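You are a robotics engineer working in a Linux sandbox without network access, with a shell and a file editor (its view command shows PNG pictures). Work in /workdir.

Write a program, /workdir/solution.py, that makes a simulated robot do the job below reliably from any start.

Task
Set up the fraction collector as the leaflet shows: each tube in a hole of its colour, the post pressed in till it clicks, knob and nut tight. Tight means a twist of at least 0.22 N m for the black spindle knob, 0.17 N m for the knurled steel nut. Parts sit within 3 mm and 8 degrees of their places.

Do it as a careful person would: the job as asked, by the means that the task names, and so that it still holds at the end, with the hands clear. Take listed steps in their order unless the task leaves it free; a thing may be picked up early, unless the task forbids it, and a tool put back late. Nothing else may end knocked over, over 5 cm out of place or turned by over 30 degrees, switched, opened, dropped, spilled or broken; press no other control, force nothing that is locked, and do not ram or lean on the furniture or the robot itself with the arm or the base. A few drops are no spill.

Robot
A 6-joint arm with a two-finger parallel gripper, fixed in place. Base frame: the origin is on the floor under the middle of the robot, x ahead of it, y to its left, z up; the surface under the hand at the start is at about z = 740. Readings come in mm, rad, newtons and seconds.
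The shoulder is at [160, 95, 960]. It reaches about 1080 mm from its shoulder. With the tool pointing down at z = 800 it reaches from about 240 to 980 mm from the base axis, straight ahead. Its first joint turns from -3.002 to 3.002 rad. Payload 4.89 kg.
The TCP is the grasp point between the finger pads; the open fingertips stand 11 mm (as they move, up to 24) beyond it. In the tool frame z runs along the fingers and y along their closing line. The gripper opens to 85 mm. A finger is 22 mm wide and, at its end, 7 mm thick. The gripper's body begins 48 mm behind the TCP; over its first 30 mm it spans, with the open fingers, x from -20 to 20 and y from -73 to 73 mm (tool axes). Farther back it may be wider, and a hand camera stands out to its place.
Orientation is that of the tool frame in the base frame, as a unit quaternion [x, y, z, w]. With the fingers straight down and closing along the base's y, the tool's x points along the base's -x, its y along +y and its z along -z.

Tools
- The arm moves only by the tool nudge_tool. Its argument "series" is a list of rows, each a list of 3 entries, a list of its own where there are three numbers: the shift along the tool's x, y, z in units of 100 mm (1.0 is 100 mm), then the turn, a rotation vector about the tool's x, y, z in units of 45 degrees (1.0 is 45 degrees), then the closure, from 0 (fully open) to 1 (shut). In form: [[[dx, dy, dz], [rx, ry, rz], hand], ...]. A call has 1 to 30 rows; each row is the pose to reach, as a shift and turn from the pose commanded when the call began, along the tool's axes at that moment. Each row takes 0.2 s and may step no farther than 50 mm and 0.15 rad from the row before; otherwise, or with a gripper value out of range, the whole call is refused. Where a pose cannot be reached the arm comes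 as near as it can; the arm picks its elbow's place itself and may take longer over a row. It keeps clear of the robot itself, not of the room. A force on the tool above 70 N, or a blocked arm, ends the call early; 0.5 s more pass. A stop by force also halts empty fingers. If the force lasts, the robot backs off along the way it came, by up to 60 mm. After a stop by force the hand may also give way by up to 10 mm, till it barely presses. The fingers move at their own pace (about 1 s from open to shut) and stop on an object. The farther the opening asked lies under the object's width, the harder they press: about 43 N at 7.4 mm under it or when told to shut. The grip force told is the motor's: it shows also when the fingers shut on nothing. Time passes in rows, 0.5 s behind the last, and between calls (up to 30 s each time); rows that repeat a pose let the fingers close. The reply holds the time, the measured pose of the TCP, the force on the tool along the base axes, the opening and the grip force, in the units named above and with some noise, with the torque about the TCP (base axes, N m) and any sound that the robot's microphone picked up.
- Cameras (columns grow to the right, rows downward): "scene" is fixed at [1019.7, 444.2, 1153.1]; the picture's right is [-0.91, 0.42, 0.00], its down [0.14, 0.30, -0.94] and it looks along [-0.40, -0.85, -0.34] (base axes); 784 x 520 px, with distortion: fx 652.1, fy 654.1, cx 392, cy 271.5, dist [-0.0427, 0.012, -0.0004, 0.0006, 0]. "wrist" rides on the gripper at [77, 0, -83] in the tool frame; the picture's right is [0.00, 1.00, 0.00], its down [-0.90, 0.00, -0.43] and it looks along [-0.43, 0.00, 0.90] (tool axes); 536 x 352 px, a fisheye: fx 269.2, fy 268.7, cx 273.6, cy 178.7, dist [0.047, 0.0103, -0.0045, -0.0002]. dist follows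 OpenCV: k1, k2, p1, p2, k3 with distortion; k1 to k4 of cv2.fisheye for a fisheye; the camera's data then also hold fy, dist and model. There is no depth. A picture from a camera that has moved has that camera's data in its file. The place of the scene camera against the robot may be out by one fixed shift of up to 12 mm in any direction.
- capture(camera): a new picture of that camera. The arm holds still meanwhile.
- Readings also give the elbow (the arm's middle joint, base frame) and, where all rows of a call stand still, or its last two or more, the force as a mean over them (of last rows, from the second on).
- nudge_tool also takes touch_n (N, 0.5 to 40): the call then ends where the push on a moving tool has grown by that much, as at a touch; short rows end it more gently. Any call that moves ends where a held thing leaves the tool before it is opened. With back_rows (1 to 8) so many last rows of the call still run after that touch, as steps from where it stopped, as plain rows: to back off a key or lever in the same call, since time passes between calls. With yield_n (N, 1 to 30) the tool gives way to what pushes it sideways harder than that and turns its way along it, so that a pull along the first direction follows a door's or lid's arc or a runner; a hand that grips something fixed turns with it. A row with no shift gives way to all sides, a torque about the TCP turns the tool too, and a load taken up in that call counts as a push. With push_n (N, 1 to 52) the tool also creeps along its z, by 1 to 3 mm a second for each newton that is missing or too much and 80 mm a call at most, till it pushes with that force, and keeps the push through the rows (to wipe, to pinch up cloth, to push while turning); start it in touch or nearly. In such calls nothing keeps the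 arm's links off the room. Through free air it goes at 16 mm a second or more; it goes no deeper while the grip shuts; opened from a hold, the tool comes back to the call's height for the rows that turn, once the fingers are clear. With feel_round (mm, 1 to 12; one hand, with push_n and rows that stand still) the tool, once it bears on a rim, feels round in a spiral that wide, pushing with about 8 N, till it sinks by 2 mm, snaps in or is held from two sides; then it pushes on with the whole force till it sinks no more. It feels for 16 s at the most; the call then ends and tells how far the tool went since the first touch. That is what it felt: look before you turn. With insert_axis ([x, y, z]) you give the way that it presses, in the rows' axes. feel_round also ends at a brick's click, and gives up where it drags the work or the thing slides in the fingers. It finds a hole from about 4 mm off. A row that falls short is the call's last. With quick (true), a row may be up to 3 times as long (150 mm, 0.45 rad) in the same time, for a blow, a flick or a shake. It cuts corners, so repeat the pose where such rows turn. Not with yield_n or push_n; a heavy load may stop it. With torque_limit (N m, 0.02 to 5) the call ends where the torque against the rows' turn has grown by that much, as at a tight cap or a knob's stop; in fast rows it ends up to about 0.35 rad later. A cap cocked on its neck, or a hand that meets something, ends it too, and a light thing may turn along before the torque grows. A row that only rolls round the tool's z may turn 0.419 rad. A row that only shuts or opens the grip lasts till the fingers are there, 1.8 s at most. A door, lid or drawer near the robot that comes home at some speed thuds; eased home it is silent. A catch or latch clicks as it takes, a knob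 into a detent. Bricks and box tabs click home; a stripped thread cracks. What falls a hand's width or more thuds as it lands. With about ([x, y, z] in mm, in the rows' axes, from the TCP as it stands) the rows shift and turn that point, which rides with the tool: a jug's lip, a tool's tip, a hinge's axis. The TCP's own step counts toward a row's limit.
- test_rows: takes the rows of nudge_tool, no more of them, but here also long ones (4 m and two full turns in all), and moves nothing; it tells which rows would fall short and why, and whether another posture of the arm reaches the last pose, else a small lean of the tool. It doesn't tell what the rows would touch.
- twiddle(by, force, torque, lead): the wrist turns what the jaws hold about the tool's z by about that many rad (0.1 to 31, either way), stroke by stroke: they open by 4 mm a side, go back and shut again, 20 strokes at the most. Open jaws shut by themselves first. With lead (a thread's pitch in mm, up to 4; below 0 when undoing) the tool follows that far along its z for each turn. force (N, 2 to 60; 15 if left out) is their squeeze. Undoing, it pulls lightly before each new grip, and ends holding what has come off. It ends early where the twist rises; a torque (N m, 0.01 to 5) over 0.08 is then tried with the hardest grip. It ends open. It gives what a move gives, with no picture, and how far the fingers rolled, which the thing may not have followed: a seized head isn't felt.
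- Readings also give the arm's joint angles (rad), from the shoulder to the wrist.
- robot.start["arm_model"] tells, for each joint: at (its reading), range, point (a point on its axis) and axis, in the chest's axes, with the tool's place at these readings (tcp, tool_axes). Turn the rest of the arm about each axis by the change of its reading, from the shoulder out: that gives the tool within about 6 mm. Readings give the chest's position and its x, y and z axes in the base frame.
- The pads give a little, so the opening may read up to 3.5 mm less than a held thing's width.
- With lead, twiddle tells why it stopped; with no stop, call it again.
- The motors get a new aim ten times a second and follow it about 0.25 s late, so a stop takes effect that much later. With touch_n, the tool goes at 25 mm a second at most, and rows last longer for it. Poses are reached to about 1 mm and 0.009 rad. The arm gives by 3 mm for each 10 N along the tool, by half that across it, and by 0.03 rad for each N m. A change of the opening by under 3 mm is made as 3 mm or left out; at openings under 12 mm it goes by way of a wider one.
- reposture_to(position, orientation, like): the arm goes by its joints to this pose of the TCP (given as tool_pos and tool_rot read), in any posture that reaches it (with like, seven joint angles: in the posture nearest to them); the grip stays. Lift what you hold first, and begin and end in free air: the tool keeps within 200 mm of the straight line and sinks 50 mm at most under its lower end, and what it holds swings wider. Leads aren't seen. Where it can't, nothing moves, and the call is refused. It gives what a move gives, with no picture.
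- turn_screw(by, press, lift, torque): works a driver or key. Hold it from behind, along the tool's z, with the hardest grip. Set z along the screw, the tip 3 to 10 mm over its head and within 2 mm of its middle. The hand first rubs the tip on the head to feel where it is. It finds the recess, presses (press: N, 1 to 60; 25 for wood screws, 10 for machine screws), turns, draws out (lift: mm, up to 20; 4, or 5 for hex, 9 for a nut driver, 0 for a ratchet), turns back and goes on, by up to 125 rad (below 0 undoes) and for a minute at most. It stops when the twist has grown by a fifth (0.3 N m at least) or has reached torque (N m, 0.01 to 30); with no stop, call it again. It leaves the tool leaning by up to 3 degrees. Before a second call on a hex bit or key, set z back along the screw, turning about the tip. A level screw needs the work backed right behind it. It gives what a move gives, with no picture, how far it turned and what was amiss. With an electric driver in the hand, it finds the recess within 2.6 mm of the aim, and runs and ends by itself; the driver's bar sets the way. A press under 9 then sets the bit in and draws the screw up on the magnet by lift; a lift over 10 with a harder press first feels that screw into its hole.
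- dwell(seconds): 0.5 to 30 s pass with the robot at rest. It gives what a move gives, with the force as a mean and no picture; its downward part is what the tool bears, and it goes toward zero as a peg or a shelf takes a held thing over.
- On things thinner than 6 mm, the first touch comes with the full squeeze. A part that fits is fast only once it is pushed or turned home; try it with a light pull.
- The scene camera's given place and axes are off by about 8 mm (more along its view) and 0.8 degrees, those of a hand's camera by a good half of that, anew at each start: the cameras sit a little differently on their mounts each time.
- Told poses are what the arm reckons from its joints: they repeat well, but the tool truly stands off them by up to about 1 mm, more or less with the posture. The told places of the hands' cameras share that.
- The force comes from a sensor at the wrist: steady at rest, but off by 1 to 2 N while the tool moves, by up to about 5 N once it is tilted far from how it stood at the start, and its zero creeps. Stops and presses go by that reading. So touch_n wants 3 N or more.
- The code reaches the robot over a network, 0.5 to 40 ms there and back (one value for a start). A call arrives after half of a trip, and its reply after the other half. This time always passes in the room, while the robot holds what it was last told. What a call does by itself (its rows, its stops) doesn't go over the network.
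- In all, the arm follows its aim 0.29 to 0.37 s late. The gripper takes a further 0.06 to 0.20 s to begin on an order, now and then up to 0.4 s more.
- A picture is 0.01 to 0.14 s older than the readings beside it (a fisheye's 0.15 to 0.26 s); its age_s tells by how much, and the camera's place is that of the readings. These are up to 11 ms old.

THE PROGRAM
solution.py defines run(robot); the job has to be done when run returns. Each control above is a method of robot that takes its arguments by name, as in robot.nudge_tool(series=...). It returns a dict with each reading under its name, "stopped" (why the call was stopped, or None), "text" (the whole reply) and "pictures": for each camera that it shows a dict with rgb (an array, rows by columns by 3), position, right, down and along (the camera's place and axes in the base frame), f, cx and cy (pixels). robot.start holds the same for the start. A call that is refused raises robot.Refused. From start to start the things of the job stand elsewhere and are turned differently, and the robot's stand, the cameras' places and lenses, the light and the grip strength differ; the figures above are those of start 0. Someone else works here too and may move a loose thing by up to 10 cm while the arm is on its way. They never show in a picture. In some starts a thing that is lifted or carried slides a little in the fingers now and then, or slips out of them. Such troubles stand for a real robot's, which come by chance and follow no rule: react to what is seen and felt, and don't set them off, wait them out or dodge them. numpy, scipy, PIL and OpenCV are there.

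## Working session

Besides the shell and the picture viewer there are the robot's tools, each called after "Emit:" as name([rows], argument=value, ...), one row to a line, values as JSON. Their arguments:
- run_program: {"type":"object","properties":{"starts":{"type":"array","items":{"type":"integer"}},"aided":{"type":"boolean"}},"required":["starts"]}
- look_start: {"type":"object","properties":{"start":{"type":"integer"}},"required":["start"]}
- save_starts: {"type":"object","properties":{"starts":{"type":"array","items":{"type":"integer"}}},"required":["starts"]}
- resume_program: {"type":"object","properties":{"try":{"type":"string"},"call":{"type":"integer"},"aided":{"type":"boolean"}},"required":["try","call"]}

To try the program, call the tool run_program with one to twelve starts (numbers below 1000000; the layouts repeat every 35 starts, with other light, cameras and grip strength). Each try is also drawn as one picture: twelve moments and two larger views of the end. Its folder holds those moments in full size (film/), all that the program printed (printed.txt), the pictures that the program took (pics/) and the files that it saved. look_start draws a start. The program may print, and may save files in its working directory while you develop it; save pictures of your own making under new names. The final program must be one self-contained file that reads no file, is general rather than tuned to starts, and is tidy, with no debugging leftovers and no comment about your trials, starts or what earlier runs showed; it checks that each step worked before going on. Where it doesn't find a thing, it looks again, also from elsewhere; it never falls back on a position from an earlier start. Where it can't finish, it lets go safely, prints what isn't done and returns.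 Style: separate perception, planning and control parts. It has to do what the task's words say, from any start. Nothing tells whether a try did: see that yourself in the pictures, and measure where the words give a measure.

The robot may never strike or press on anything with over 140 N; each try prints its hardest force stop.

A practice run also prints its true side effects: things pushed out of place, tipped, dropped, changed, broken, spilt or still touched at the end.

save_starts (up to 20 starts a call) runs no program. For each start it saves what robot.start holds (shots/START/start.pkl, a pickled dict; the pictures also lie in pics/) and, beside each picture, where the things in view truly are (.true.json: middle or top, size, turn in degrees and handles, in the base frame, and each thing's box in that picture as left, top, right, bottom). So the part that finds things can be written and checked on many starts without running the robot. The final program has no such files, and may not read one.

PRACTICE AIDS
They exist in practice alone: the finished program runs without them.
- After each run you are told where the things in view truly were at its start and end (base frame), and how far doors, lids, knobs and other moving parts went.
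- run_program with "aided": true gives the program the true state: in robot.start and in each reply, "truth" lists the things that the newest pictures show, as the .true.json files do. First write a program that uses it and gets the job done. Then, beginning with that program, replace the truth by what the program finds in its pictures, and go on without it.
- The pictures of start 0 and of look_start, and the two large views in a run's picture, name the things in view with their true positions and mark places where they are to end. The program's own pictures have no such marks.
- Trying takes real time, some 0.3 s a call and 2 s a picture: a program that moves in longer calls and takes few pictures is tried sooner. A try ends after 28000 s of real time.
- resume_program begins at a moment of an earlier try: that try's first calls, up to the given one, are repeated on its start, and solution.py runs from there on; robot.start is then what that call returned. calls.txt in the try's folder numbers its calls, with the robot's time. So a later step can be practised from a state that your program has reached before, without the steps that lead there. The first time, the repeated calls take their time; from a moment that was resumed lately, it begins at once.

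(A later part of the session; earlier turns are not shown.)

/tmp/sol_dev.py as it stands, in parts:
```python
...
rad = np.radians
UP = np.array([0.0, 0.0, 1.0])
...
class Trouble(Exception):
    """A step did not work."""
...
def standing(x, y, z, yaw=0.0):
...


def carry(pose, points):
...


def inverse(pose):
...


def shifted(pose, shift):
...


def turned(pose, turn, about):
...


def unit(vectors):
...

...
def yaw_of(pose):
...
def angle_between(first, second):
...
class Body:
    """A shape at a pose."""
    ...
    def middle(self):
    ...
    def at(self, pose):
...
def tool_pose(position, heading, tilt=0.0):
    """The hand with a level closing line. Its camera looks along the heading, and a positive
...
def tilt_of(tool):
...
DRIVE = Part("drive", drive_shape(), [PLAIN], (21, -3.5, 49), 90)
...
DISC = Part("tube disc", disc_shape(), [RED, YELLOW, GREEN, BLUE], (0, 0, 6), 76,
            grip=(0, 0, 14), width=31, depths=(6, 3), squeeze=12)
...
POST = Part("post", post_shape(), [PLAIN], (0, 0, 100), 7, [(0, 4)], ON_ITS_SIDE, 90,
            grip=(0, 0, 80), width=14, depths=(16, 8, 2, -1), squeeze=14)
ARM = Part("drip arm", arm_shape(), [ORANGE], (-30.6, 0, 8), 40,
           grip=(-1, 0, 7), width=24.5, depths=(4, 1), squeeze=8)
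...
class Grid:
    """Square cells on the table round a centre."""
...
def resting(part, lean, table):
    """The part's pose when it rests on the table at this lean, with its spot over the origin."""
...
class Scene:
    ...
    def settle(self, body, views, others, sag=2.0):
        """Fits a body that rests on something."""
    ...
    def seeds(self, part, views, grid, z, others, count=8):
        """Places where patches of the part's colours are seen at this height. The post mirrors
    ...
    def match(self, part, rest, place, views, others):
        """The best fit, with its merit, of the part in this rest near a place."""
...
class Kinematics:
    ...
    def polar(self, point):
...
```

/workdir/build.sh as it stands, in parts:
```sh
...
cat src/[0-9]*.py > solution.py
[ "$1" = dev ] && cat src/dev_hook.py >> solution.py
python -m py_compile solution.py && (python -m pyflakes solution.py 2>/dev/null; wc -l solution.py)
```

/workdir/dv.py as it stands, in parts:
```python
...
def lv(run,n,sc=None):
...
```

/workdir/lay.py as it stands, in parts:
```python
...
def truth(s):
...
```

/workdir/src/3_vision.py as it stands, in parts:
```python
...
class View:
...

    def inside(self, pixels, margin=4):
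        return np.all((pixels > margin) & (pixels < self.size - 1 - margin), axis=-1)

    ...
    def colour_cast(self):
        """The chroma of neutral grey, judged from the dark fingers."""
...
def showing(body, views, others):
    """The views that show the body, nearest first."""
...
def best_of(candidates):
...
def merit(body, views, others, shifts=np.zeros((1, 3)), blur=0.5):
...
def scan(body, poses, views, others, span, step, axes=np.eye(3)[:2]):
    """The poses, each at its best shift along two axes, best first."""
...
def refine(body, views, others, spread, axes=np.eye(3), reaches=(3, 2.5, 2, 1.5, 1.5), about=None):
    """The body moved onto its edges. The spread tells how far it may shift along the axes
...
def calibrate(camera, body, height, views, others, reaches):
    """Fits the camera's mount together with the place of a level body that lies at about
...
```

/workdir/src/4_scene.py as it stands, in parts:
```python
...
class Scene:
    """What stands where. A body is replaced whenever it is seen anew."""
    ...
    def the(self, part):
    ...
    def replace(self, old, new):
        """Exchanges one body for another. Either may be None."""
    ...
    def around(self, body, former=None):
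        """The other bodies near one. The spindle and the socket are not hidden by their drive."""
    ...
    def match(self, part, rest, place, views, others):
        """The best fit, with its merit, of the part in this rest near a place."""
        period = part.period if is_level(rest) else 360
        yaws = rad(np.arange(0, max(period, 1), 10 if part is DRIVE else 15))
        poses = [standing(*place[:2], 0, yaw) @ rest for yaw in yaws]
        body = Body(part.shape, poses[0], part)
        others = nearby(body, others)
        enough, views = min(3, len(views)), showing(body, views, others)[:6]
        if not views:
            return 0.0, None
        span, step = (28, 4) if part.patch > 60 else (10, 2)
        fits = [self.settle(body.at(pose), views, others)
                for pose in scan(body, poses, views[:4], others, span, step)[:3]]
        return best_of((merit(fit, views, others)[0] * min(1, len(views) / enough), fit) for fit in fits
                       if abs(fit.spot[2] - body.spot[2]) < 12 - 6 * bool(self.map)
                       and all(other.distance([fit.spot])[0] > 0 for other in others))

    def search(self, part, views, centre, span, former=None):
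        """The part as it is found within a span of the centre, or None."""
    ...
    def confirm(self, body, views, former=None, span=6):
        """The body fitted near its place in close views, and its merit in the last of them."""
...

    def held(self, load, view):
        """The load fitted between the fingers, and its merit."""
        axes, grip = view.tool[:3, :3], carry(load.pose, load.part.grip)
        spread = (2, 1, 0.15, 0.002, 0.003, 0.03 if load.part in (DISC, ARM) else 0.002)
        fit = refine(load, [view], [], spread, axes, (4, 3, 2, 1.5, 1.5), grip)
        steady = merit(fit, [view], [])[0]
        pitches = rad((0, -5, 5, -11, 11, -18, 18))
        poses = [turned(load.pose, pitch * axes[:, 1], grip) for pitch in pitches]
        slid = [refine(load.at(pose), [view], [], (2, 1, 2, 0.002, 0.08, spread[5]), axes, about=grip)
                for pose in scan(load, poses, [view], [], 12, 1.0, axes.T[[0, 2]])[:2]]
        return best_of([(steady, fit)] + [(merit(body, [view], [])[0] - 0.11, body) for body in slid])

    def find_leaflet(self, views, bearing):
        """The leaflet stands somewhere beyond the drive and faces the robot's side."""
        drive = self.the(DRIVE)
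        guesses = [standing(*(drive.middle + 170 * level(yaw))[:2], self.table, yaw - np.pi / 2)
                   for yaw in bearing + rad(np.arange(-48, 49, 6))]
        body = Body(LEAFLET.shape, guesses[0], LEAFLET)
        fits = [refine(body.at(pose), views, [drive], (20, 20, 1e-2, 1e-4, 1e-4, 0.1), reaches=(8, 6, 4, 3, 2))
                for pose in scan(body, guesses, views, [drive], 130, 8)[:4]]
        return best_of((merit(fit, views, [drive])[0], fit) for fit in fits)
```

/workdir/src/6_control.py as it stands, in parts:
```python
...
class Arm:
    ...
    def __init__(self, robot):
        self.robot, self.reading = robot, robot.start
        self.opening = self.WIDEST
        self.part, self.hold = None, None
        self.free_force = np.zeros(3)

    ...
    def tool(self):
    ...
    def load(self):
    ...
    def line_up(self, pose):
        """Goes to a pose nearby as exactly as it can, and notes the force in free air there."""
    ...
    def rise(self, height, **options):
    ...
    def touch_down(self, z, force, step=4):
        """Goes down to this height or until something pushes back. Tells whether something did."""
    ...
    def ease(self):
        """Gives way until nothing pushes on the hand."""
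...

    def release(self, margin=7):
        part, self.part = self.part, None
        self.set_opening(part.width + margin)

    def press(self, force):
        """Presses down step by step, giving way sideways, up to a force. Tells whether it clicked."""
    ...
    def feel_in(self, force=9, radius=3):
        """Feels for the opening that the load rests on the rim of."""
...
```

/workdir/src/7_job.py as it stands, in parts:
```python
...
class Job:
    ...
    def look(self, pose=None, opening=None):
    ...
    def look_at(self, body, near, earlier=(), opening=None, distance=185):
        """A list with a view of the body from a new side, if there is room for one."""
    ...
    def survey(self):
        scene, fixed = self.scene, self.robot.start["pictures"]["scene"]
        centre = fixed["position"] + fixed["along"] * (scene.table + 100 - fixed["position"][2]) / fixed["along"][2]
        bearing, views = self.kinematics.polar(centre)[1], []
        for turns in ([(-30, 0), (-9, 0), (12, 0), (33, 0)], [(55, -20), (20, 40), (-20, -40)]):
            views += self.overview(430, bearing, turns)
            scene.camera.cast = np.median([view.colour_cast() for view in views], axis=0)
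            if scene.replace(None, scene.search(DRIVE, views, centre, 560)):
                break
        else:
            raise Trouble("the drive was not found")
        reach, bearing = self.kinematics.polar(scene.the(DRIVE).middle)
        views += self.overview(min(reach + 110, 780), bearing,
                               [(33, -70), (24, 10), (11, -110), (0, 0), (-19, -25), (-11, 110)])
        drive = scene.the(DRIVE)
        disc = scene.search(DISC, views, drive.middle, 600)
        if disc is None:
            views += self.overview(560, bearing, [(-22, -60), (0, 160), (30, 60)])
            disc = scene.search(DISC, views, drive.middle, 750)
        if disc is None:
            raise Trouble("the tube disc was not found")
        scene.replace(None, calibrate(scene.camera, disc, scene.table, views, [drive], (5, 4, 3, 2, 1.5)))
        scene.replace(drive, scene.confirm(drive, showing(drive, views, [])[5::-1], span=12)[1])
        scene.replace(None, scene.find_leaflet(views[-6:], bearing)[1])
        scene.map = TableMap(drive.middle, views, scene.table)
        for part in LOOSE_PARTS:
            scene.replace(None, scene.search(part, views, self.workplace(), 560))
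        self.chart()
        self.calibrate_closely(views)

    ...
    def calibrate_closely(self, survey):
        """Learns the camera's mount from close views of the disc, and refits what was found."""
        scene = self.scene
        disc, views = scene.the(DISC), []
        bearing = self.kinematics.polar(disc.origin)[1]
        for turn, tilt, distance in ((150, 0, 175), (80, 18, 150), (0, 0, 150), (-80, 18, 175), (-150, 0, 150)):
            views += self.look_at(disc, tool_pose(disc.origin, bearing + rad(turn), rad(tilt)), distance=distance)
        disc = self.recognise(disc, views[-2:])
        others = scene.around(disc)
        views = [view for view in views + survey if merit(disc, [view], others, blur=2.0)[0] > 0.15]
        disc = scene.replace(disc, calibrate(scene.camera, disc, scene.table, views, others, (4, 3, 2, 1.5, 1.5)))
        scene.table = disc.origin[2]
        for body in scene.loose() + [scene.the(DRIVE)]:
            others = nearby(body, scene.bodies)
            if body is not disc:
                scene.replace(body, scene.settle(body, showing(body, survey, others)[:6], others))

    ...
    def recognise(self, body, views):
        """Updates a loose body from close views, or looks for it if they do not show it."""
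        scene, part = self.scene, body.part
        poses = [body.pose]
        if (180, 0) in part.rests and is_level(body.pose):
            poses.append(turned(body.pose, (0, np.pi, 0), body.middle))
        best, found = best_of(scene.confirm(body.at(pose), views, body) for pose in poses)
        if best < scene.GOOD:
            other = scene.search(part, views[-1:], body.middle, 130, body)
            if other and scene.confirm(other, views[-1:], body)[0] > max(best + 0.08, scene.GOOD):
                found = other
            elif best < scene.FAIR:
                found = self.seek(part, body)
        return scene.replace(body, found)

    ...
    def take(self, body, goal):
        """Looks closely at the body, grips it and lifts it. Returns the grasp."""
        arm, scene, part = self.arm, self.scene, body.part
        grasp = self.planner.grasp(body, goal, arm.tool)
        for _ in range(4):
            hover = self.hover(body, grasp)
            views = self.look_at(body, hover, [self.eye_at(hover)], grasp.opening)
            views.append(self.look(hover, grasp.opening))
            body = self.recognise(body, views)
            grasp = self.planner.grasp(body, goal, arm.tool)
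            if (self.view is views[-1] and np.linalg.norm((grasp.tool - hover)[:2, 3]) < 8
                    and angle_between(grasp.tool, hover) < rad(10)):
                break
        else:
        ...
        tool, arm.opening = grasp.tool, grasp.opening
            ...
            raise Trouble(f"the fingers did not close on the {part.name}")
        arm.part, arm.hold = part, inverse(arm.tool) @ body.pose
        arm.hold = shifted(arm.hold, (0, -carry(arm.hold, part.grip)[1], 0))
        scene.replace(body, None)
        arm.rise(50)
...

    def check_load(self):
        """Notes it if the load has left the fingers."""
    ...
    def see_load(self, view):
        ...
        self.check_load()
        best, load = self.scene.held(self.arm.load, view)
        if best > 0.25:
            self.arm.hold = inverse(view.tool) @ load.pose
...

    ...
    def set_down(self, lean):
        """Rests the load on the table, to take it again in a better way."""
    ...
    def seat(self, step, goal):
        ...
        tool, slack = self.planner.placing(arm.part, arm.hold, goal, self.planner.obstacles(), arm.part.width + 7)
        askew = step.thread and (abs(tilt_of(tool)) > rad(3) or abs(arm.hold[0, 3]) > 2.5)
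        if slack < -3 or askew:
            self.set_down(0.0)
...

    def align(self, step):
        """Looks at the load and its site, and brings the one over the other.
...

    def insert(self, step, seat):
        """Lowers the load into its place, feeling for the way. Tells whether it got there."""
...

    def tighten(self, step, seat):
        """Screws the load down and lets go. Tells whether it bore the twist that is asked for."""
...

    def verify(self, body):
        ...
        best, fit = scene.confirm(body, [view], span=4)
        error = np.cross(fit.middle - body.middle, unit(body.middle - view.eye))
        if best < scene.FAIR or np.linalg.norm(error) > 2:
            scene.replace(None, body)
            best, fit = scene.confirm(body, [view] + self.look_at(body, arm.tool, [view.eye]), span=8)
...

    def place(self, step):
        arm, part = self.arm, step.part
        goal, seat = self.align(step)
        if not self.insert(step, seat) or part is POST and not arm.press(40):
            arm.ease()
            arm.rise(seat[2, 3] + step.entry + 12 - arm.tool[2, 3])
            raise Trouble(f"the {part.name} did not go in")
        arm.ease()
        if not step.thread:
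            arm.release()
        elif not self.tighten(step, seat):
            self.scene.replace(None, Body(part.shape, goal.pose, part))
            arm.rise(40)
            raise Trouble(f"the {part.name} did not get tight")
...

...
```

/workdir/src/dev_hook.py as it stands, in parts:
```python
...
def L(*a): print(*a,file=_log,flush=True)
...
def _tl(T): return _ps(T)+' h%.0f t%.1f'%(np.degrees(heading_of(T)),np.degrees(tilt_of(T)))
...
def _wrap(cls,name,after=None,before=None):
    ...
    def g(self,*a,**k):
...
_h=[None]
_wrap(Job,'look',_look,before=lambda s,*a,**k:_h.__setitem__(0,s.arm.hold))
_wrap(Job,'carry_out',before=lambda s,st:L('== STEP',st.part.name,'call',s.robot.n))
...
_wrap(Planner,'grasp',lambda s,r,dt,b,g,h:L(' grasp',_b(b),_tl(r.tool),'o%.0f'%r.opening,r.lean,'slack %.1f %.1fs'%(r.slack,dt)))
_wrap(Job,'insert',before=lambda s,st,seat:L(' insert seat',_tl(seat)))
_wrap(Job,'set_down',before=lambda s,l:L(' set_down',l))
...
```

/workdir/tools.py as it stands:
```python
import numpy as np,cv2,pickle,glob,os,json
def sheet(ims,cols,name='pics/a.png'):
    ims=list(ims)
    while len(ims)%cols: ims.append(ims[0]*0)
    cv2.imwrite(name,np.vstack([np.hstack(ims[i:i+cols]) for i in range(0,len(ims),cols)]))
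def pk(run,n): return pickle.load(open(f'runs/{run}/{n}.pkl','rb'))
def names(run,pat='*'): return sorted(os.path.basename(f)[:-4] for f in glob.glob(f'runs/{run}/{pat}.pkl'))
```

```bash
cd /workdir && cp -r src old/src_018 && python - <<'E'
import re
def sub(f,a,b):
    s=open(f).read();assert s.count(a)==1,(f,a,s.count(a));open(f,'w').write(s.replace(a,b))
def between(f,a,z,b):
    s=open(f).read();i=s.index(a);j=s.index(z,i);open(f,'w').write(s[:i]+b+s[j:])
S='src/4_scene.py';J='src/7_job.py';C='src/6_control.py';V='src/3_vision.py'
between(S,'    def held(self, load, view):','    def find_leaflet','''    def held(self, load, view):
        """The load fitted between the fingers, and its merit. A slide along the line of sight
        hardly shows, so it takes more to believe in one."""
        axes, grip = view.tool[:3, :3], carry(load.pose, load.part.grip)
        roll = 0.03 if load.part in (DISC, ARM) else 0.002
        steady = refine(load, [view], [], (1.5, 1.5, 0.15, 0.002, 0.003, roll), axes, (4, 3, 2, 1.5, 1.5), grip)
        sight = unit(grip - view.eye)
        sideways = np.array([np.cross(axes[:, 1], sight), 0.15 * axes[:, 1]])
        fits = [(merit(steady, [view], [])[0], steady)]
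        for pitch in rad((0, -6, 6, -13, 13, -20, 20)):
            poses = [shifted(turned(load.pose, pitch * axes[:, 1], grip), depth * sight) for depth in (-5, 0, 5)]
            spread = (1, 0.5, 1, 0.002, 0.03 if pitch else 0.005, roll)
            for pose in scan(load, poses, [view], [], 10, 1.0, sideways)[:1 if pitch else 2]:
                fit = refine(load.at(pose), [view], [], spread, axes, about=grip)
                depth = abs((carry(fit.pose, load.part.grip) - grip) @ sight)
                doubt = 0.07 + 0.012 * depth + 0.2 * angle_between(fit.pose, load.pose)
                fits.append((merit(fit, [view], [])[0] - doubt, fit))
        return best_of(fits)

    def first_sight(self, views, centre):
        """Learns the camera's mount roughly from the disc or the drive. Tells whether one was seen."""
        for part in (DISC, DRIVE):
            options = []
            for forward in (0, -10, 10):
                self.camera.mount = np.array([0, 0, forward, 0, 0, 0], float)
                if body := self.search(part, views, centre, 600):
                    options.append((merit(body, showing(body, views, []), [])[0], (body, self.camera.mount)))
            if options:
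                body, self.camera.mount = best_of(options)[1]
                calibrate(self.camera, body, self.table, showing(body, views, []), [], (5, 4, 3, 2, 1.5))
                return True
        return False

''')
sub(J,'''            if scene.replace(None, scene.search(DRIVE, views, centre, 560)):
''','''            if scene.first_sight(views, centre) and scene.replace(None, scene.search(DRIVE, views, centre, 560)):
''')
between(J,'        disc, views = scene.the(DISC), []','        scene.table = disc','''        disc = scene.the(DISC)
        for _ in range(3):
            views, place, bearing = [], disc.origin, self.kinematics.polar(disc.origin)[1]
            for turn, tilt, distance in ((150, 0, 175), (80, 18, 150), (0, 0, 150), (-80, 18, 175), (-150, 0, 150)):
                views += self.look_at(disc, tool_pose(place, bearing + rad(turn), rad(tilt)), distance=distance)
            disc = self.recognise(disc, views[-2:])
            if np.linalg.norm(disc.origin - place) < 8:
                break
        others = scene.around(disc)
        views = [view for view in views + survey if merit(disc, [view], others, blur=2.0)[0] > 0.2]
        disc = scene.replace(disc, calibrate(scene.camera, disc, scene.table, views, others, (4, 3, 2, 1.5, 1.5)))
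''')
sub(J,'''        best, found = best_of(scene.confirm(body.at(pose)''','''        if part is ARM:
            poses.append(turned(body.pose, np.pi * UP, body.middle))
        best, found = best_of(scene.confirm(body.at(pose)''')
sub(J,'''        arm.part, arm.hold = part, inverse(arm.tool) @ body.pose
        arm.hold = shifted(arm.hold, (0, -carry(arm.hold, part.grip)[1], 0))
''','''        arm.note_grip(body)
''')
sub(J,'''        best, load = self.scene.held(self.arm.load, view)
''','''        best, load = self.scene.held(self.arm.load.at(view.tool @ self.arm.first_hold), view)
''')
sub(C,'''        self.part, self.hold = None, None
''','''        self.part, self.hold, self.first_hold = None, None, None
''')
sub(C,'''    def release(self''','''    def note_grip(self, body):
        """Notes how the body sits in the fingers, which have drawn it to their middle."""
        hold = inverse(self.tool) @ body.pose
        self.part = body.part
        self.hold = self.first_hold = shifted(hold, (0, -carry(hold, body.part.grip)[1], 0))

    def release(self''')
sub(J,'''        askew = step.thread and (abs(tilt_of(tool)) > rad(3) or abs(arm.hold[0, 3]) > 2.5)
''','''        slid = np.linalg.norm((arm.hold - arm.first_hold)[[0, 2], 3])
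        askew = step.thread and (abs(tilt_of(tool)) > rad(3) or slid > 2.5)
''')
between(J,'    def insert(self, step, seat):','    def tighten','''    def insert(self, step, goal, seat):
        """Lowers the load into its place, feeling for the way. Tells whether it rests there."""
        arm = self.arm
        deep_enough = seat[2, 3] + (step.thread.start if step.thread else 0) + 2
        arm.line_up(shifted(seat, (step.entry + 4) * UP))
        for _ in range(3):
            if not arm.touch_down(seat[2, 3] - 9, 5, step=3):
                return False
            if arm.tool[2, 3] > deep_enough:
                arm.feel_in()
            self.check_load()
            sunk = arm.tool[2, 3] < deep_enough
            arm.ease()
            if sunk:
                break
        view = self.look()
        error = arm.load.middle - arm.load.at(goal.pose).middle
        if step.thread:
            return sunk and view.aside(arm.load.middle, error * (1, 1, 0)) < 4
        return view.aside(arm.load.middle, error) < 4 and abs(error[2]) < 7

''')
sub(V,'''    def inside(self, pixels''','''    def aside(self, point, shift):
        """The part of a shift at this point that lies across the line of sight."""
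        return np.linalg.norm(np.cross(shift, unit(point - self.eye)))

    def inside(self, pixels''')
sub(J,'''        error = np.cross(fit.middle - body.middle, unit(body.middle - view.eye))
        if best < scene.FAIR or np.linalg.norm(error) > 2:
''','''        if best < scene.FAIR or view.aside(body.middle, fit.middle - body.middle) > 2:
''')
between(J,'    def place(self, step):','        if not step.thread:\n            arm.release','''    def place(self, step):
        arm, part = self.arm, step.part
        for _ in range(2):
            goal, seat = self.align(step)
            home = self.insert(step, goal, seat) and (part is not POST or arm.press(40))
            arm.ease()
            if home:
                break
            arm.rise(seat[2, 3] + step.entry + 12 - arm.tool[2, 3])
        else:
            self.set_down(0.0)
            raise Trouble(f"the {part.name} did not go in")
''')
H='src/dev_hook.py'
sub(H,"_wrap(Job,'insert',before=lambda s,st,seat:L(' insert seat',_tl(seat)))","_wrap(Job,'insert',lambda s,r,dt,st,g,seat:L(' inserted',r,'err',s.arm.load.middle-s.arm.load.at(g.pose).middle,'aside %.1f'%s.view.aside(s.arm.load.middle,s.arm.load.middle-s.arm.load.at(g.pose).middle)),before=lambda s,st,g,seat:L(' insert seat',_tl(seat)))\n_wrap(Scene,'first_sight',lambda s,r,dt,*a:L(' first_sight',r,s.camera.mount*[1,1,1,1e3,1e3,1e3]))")
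sub(H,"_h.__setitem__(0,s.arm.hold)","_h.__setitem__(0,s.arm.first_hold)")
E
cat sm.py build.sh; export OMP_NUM_THREADS=1; cat > t19.py <<'E'
from dv import *
for r in sys.argv[1:]:
    s=int(r.split('start')[1]);sc=Scene();V=[lv(r,n,sc)[0] for n in range(1,5)];sc.camera.cast=np.median([v.colour_cast() for v in V],0)
    c=np.array([t for t in truth(s) if 'drive' in t['name']][0]['centre']);t=time.time()
    ok=sc.first_sight(V,c+[40,40,0]);b=sc.search(DRIVE,V,c+[40,40,0],560)
    print(r,ok,np.round(sc.camera.mount*[1,1,1,1e3,1e3,1e3],1),np.round(lv(r,7 if s==5 else 20)[1].camera.mount[:3],1),b and (np.round(b.middle-c,1),merit(b,showing(b,V,[]),[])),round(time.time()-t))
E
(python t19.py 018_start{5,1,2,3} > /tmp/a.txt & python t19.py 018_start{4,9,18,26} > /tmp/b.txt; wait); cat /tmp/a.txt /tmp/b.txt
```

```text
# summary of runs: sm.py 017
import sys,glob,re
for d in sorted(sum([glob.glob(f'/workdir/runs/{a}*') for a in sys.argv[1:]],[])):
    out=[];step='survey';view=0;lowc=[];feel=[];last=''
    for l in open(d+'/log.txt'):
        l=l.strip()
        if l.startswith('== STEP'): step=l[8:].split(' call')[0].replace(' tube','').replace('drip ','').replace('drop ','')
        if l.startswith('view'): view=int(l.split()[1])
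        if l.startswith('!!'): out.append(f'{step}@{view}: {l[11:]}')
        if l.startswith('Traceback'): out.append('CRASH')
        if l.startswith('search'):
            m=re.search(r'\) ([\d.]+) \d+s',l)
            if step!='survey' or not m or float(m[1])<.4 or ' l' in l: out.append(f'{step}@{view}: '+re.sub(r'search .*? (\S+( \S+)?\(|None)',r'search \1',l,count=1)[:70] if m else f'{step}@{view}: '+l)
        if l.startswith('held'):
            m=re.match(r'held ([\d.]+) d \[(.*)\] a([\d.]+)',l);dd=[float(x) for x in m[2].split()]
            if float(m[1])<.35 or max(map(abs,dd))>2 or float(m[3])>2: out.append(f'{step}@{view+1}: {l}')
        if l.startswith('confirm') and 'l180' not in l:
            m=re.search(r'\] (-?[\d.]+) ',l)
            if float(m[1])<.4: lowc.append(f"{l.split('] ')[1].split('(')[0]}@{view}")
        if l.startswith('set_down'): out.append(f'{step}@{view}: {l}')
        if l.startswith('grasp'):
            m=re.search(r'(\S+) slack (-?[\d.]+)',l)
            if float(m[2])<2: out.append(f'{step}@{view}: slack {m[2]}')
        if 'feel_round' in l: feel.append(step)
        if l.startswith('.'):
            last=l.split()[1]
            x=re.sub(r'^.*? w[\d.]+/-?\d+ ?','',l)
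            if x and not re.match(r'stopped in row \d+: the force on the tool changed|the tool went|fingers rolled: [\d.]+ strokes: \d+( stopped: the twist at the wrist rose.*)?$|heard: snap$',x): out.append(f'{step}@{view}{l.split()[0]}: {x[:110]}')
    print('##',d.split('/')[-1],last,'views',view,'feel:',','.join(feel),'| low:',', '.join(lowc))
    for o in out[:int(__import__('os').environ.get('N',25))]: print('  ',o)
    if len(out)>25: print('   ...',len(out))
#!/bin/bash
# build.sh [dev]
cd /workdir
cat src/[0-9]*.py > solution.py
[ "$1" = dev ] && cat src/dev_hook.py >> solution.py
python -m py_compile solution.py && (python -m pyflakes solution.py 2>/dev/null; wc -l solution.py)
018_start5 True [  5.   -1.9 -13.9   3.6  -1.7  -5.1] [0. 0. 0.] None 25
018_start1 True [-0.7 -0.7 -0.2 -1.5  2.2  2.3] [-3.7 -1.6  1.3] (array([-2.3,  0.3, -0.6]), array([0.572])) 41
018_start2 True [ 2.6 -1.8 -5.  -4.   4.4 -0.2] [ 4.6 -1.3 -2.6] (array([-5.7, -1.5,  2.1]), array([0.487])) 31
018_start3 True [ 3.8  2.2 -3.3 -3.4  4.7 -1.1] [ 1.6  1.3 -0.9] (array([-1.7, -0. ,  0.6]), array([0.464])) 38
018_start4 True [ 1.9 -2.9 -4.4 -0.2 -6.  -4.6] [ 2.9 -1.9 -2.1] (array([-3.1, -3.9,  1.7]), array([0.501])) 16
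018_start9 True [ 3.6 -0.2  0.5 -5.4  4.2 -2.7] [ 4.5 -2.7  1.8] (array([-2.3, -0.6,  1.6]), array([0.587])) 25
018_start18 True [ 2.1  3.5 -8.6  5.9  0.2 -1.6] [ 0.4  4.3 -7.6] (array([-3.3,  0. ,  0.8]), array([0.613])) 38
018_start26 True [ 3.6 -1.6 -1.1  2.1 -0.3 -3.1] [ 2.3 -2.7 -0.9] (array([ 0.2, -2.1,  0.2]), array([0.635])) 42
```

```bash
cd /workdir && export OMP_NUM_THREADS=1 && cat > t18.py <<'E'
from dv import *
r='018_start5';sc=Scene();V=[lv(r,n,sc)[0] for n in range(1,5)]
sc.camera.cast=np.median([v.colour_cast() for v in V[:4]],0);sc.camera.mount=np.array([5,-1.9,-13.9,.0036,-.0017,-.0051])
dr=[t for t in truth(5) if 'drive' in t['name']][0]
c=np.array(dr['centre']);g=Grid(c+[40,40,0],560,8);rest=resting(DRIVE,0,740)
for s in sc.seeds(DRIVE,V[:4],g,789,[])[:3]:
    m,b=sc.match(DRIVE,rest,s,V[:4],[]);print(s,m,b and (b.middle,np.degrees(yaw_of(b.pose))))
s=sc.seeds(DRIVE,V[:4],g,789,[])[0]
poses=[standing(*s[:2],0,y)@rest for y in rad(np.arange(0,360,10))];b=Body(DRIVE.shape,poses[0],DRIVE)
for span,step in ((28,4),(48,4)):
  for p in scan(b,poses,V,[],span,step)[:3]:
    f=sc.settle(b.at(p),V,[]);print(b.at(p).middle,np.degrees(yaw_of(p)),merit(f,V,[]),f.middle)
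E
python t18.py
```

```text
[866. -60.   0.] 0.21998321631880793 (array([901.904, -81.415, 803.799]), np.float64(-134.316820617864))
[ 490. -516.    0.] 0.24112430675124022 (array([ 488.657, -534.031,  801.473]), np.float64(-132.37612458296965))
[ 562. -324.    0.] 0.138470590937144 (array([ 541.48 , -329.471,  797.952]), np.float64(99.58850261328357))
[862. -60. 802.] -40.00000000000002 [0.136] [862.307 -58.595 801.755]
[894. -80. 802.] -130.0 [0.22] [901.904 -81.415 803.799]
[870. -40. 802.] -140.0 [0.176] [870.062 -40.341 801.96 ]
[ 906. -104.  802.] -40.00000000000002 [0.265] [ 908.714 -103.163  801.999]
[ 902. -108.  802.] -50.00000000000001 [0.218] [ 903.482 -112.977  801.9  ]
[906. -76. 802.] 50.00000000000001 [0.225] [909.658 -80.211 801.926]
```

```bash
cd /workdir && cat > ed.py <<'E'
def sub(f,a,b):
    s=open(f).read();assert s.count(a)==1,(f,a,s.count(a));open(f,'w').write(s.replace(a,b))
def between(f,a,z,b):
    s=open(f).read();i=s.index(a);j=s.index(z,i);open(f,'w').write(s[:i]+b+s[j:])
G,P,V,S,PL,C,J,H=['src/'+x+'.py' for x in '1_geometry 2_parts 3_vision 4_scene 5_planning 6_control 7_job dev_hook'.split()]
E
python - <<'E'
from ed import *
sub(S,"span, step = (28, 4) if part.patch > 60 else (10, 2)","span, step = (48, 4) if part is DRIVE else (28, 4) if part.patch > 60 else (10, 2)")
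sub(S,'''(body, self.camera.mount)))
''','''(body, self.camera.mount)))
                if best_of(options)[0] > self.GOOD:
                    break
''')
E
export OMP_NUM_THREADS=1; python t19.py 018_start5; sed -i "s/if l.startswith('set_down')/if l.startswith('inserted') and ('False' in l or float(l.split()[-1])>2.5) or l.startswith('set_down')/" sm.py; ./build.sh dev
```

```text
018_start5 True [  5.2  -2.  -13.8   4.3  -1.4  -5. ] [0. 0. 0.] (array([-3.3, -0.1, -0.5]), array([0.527])) 21
1844 solution.py
```

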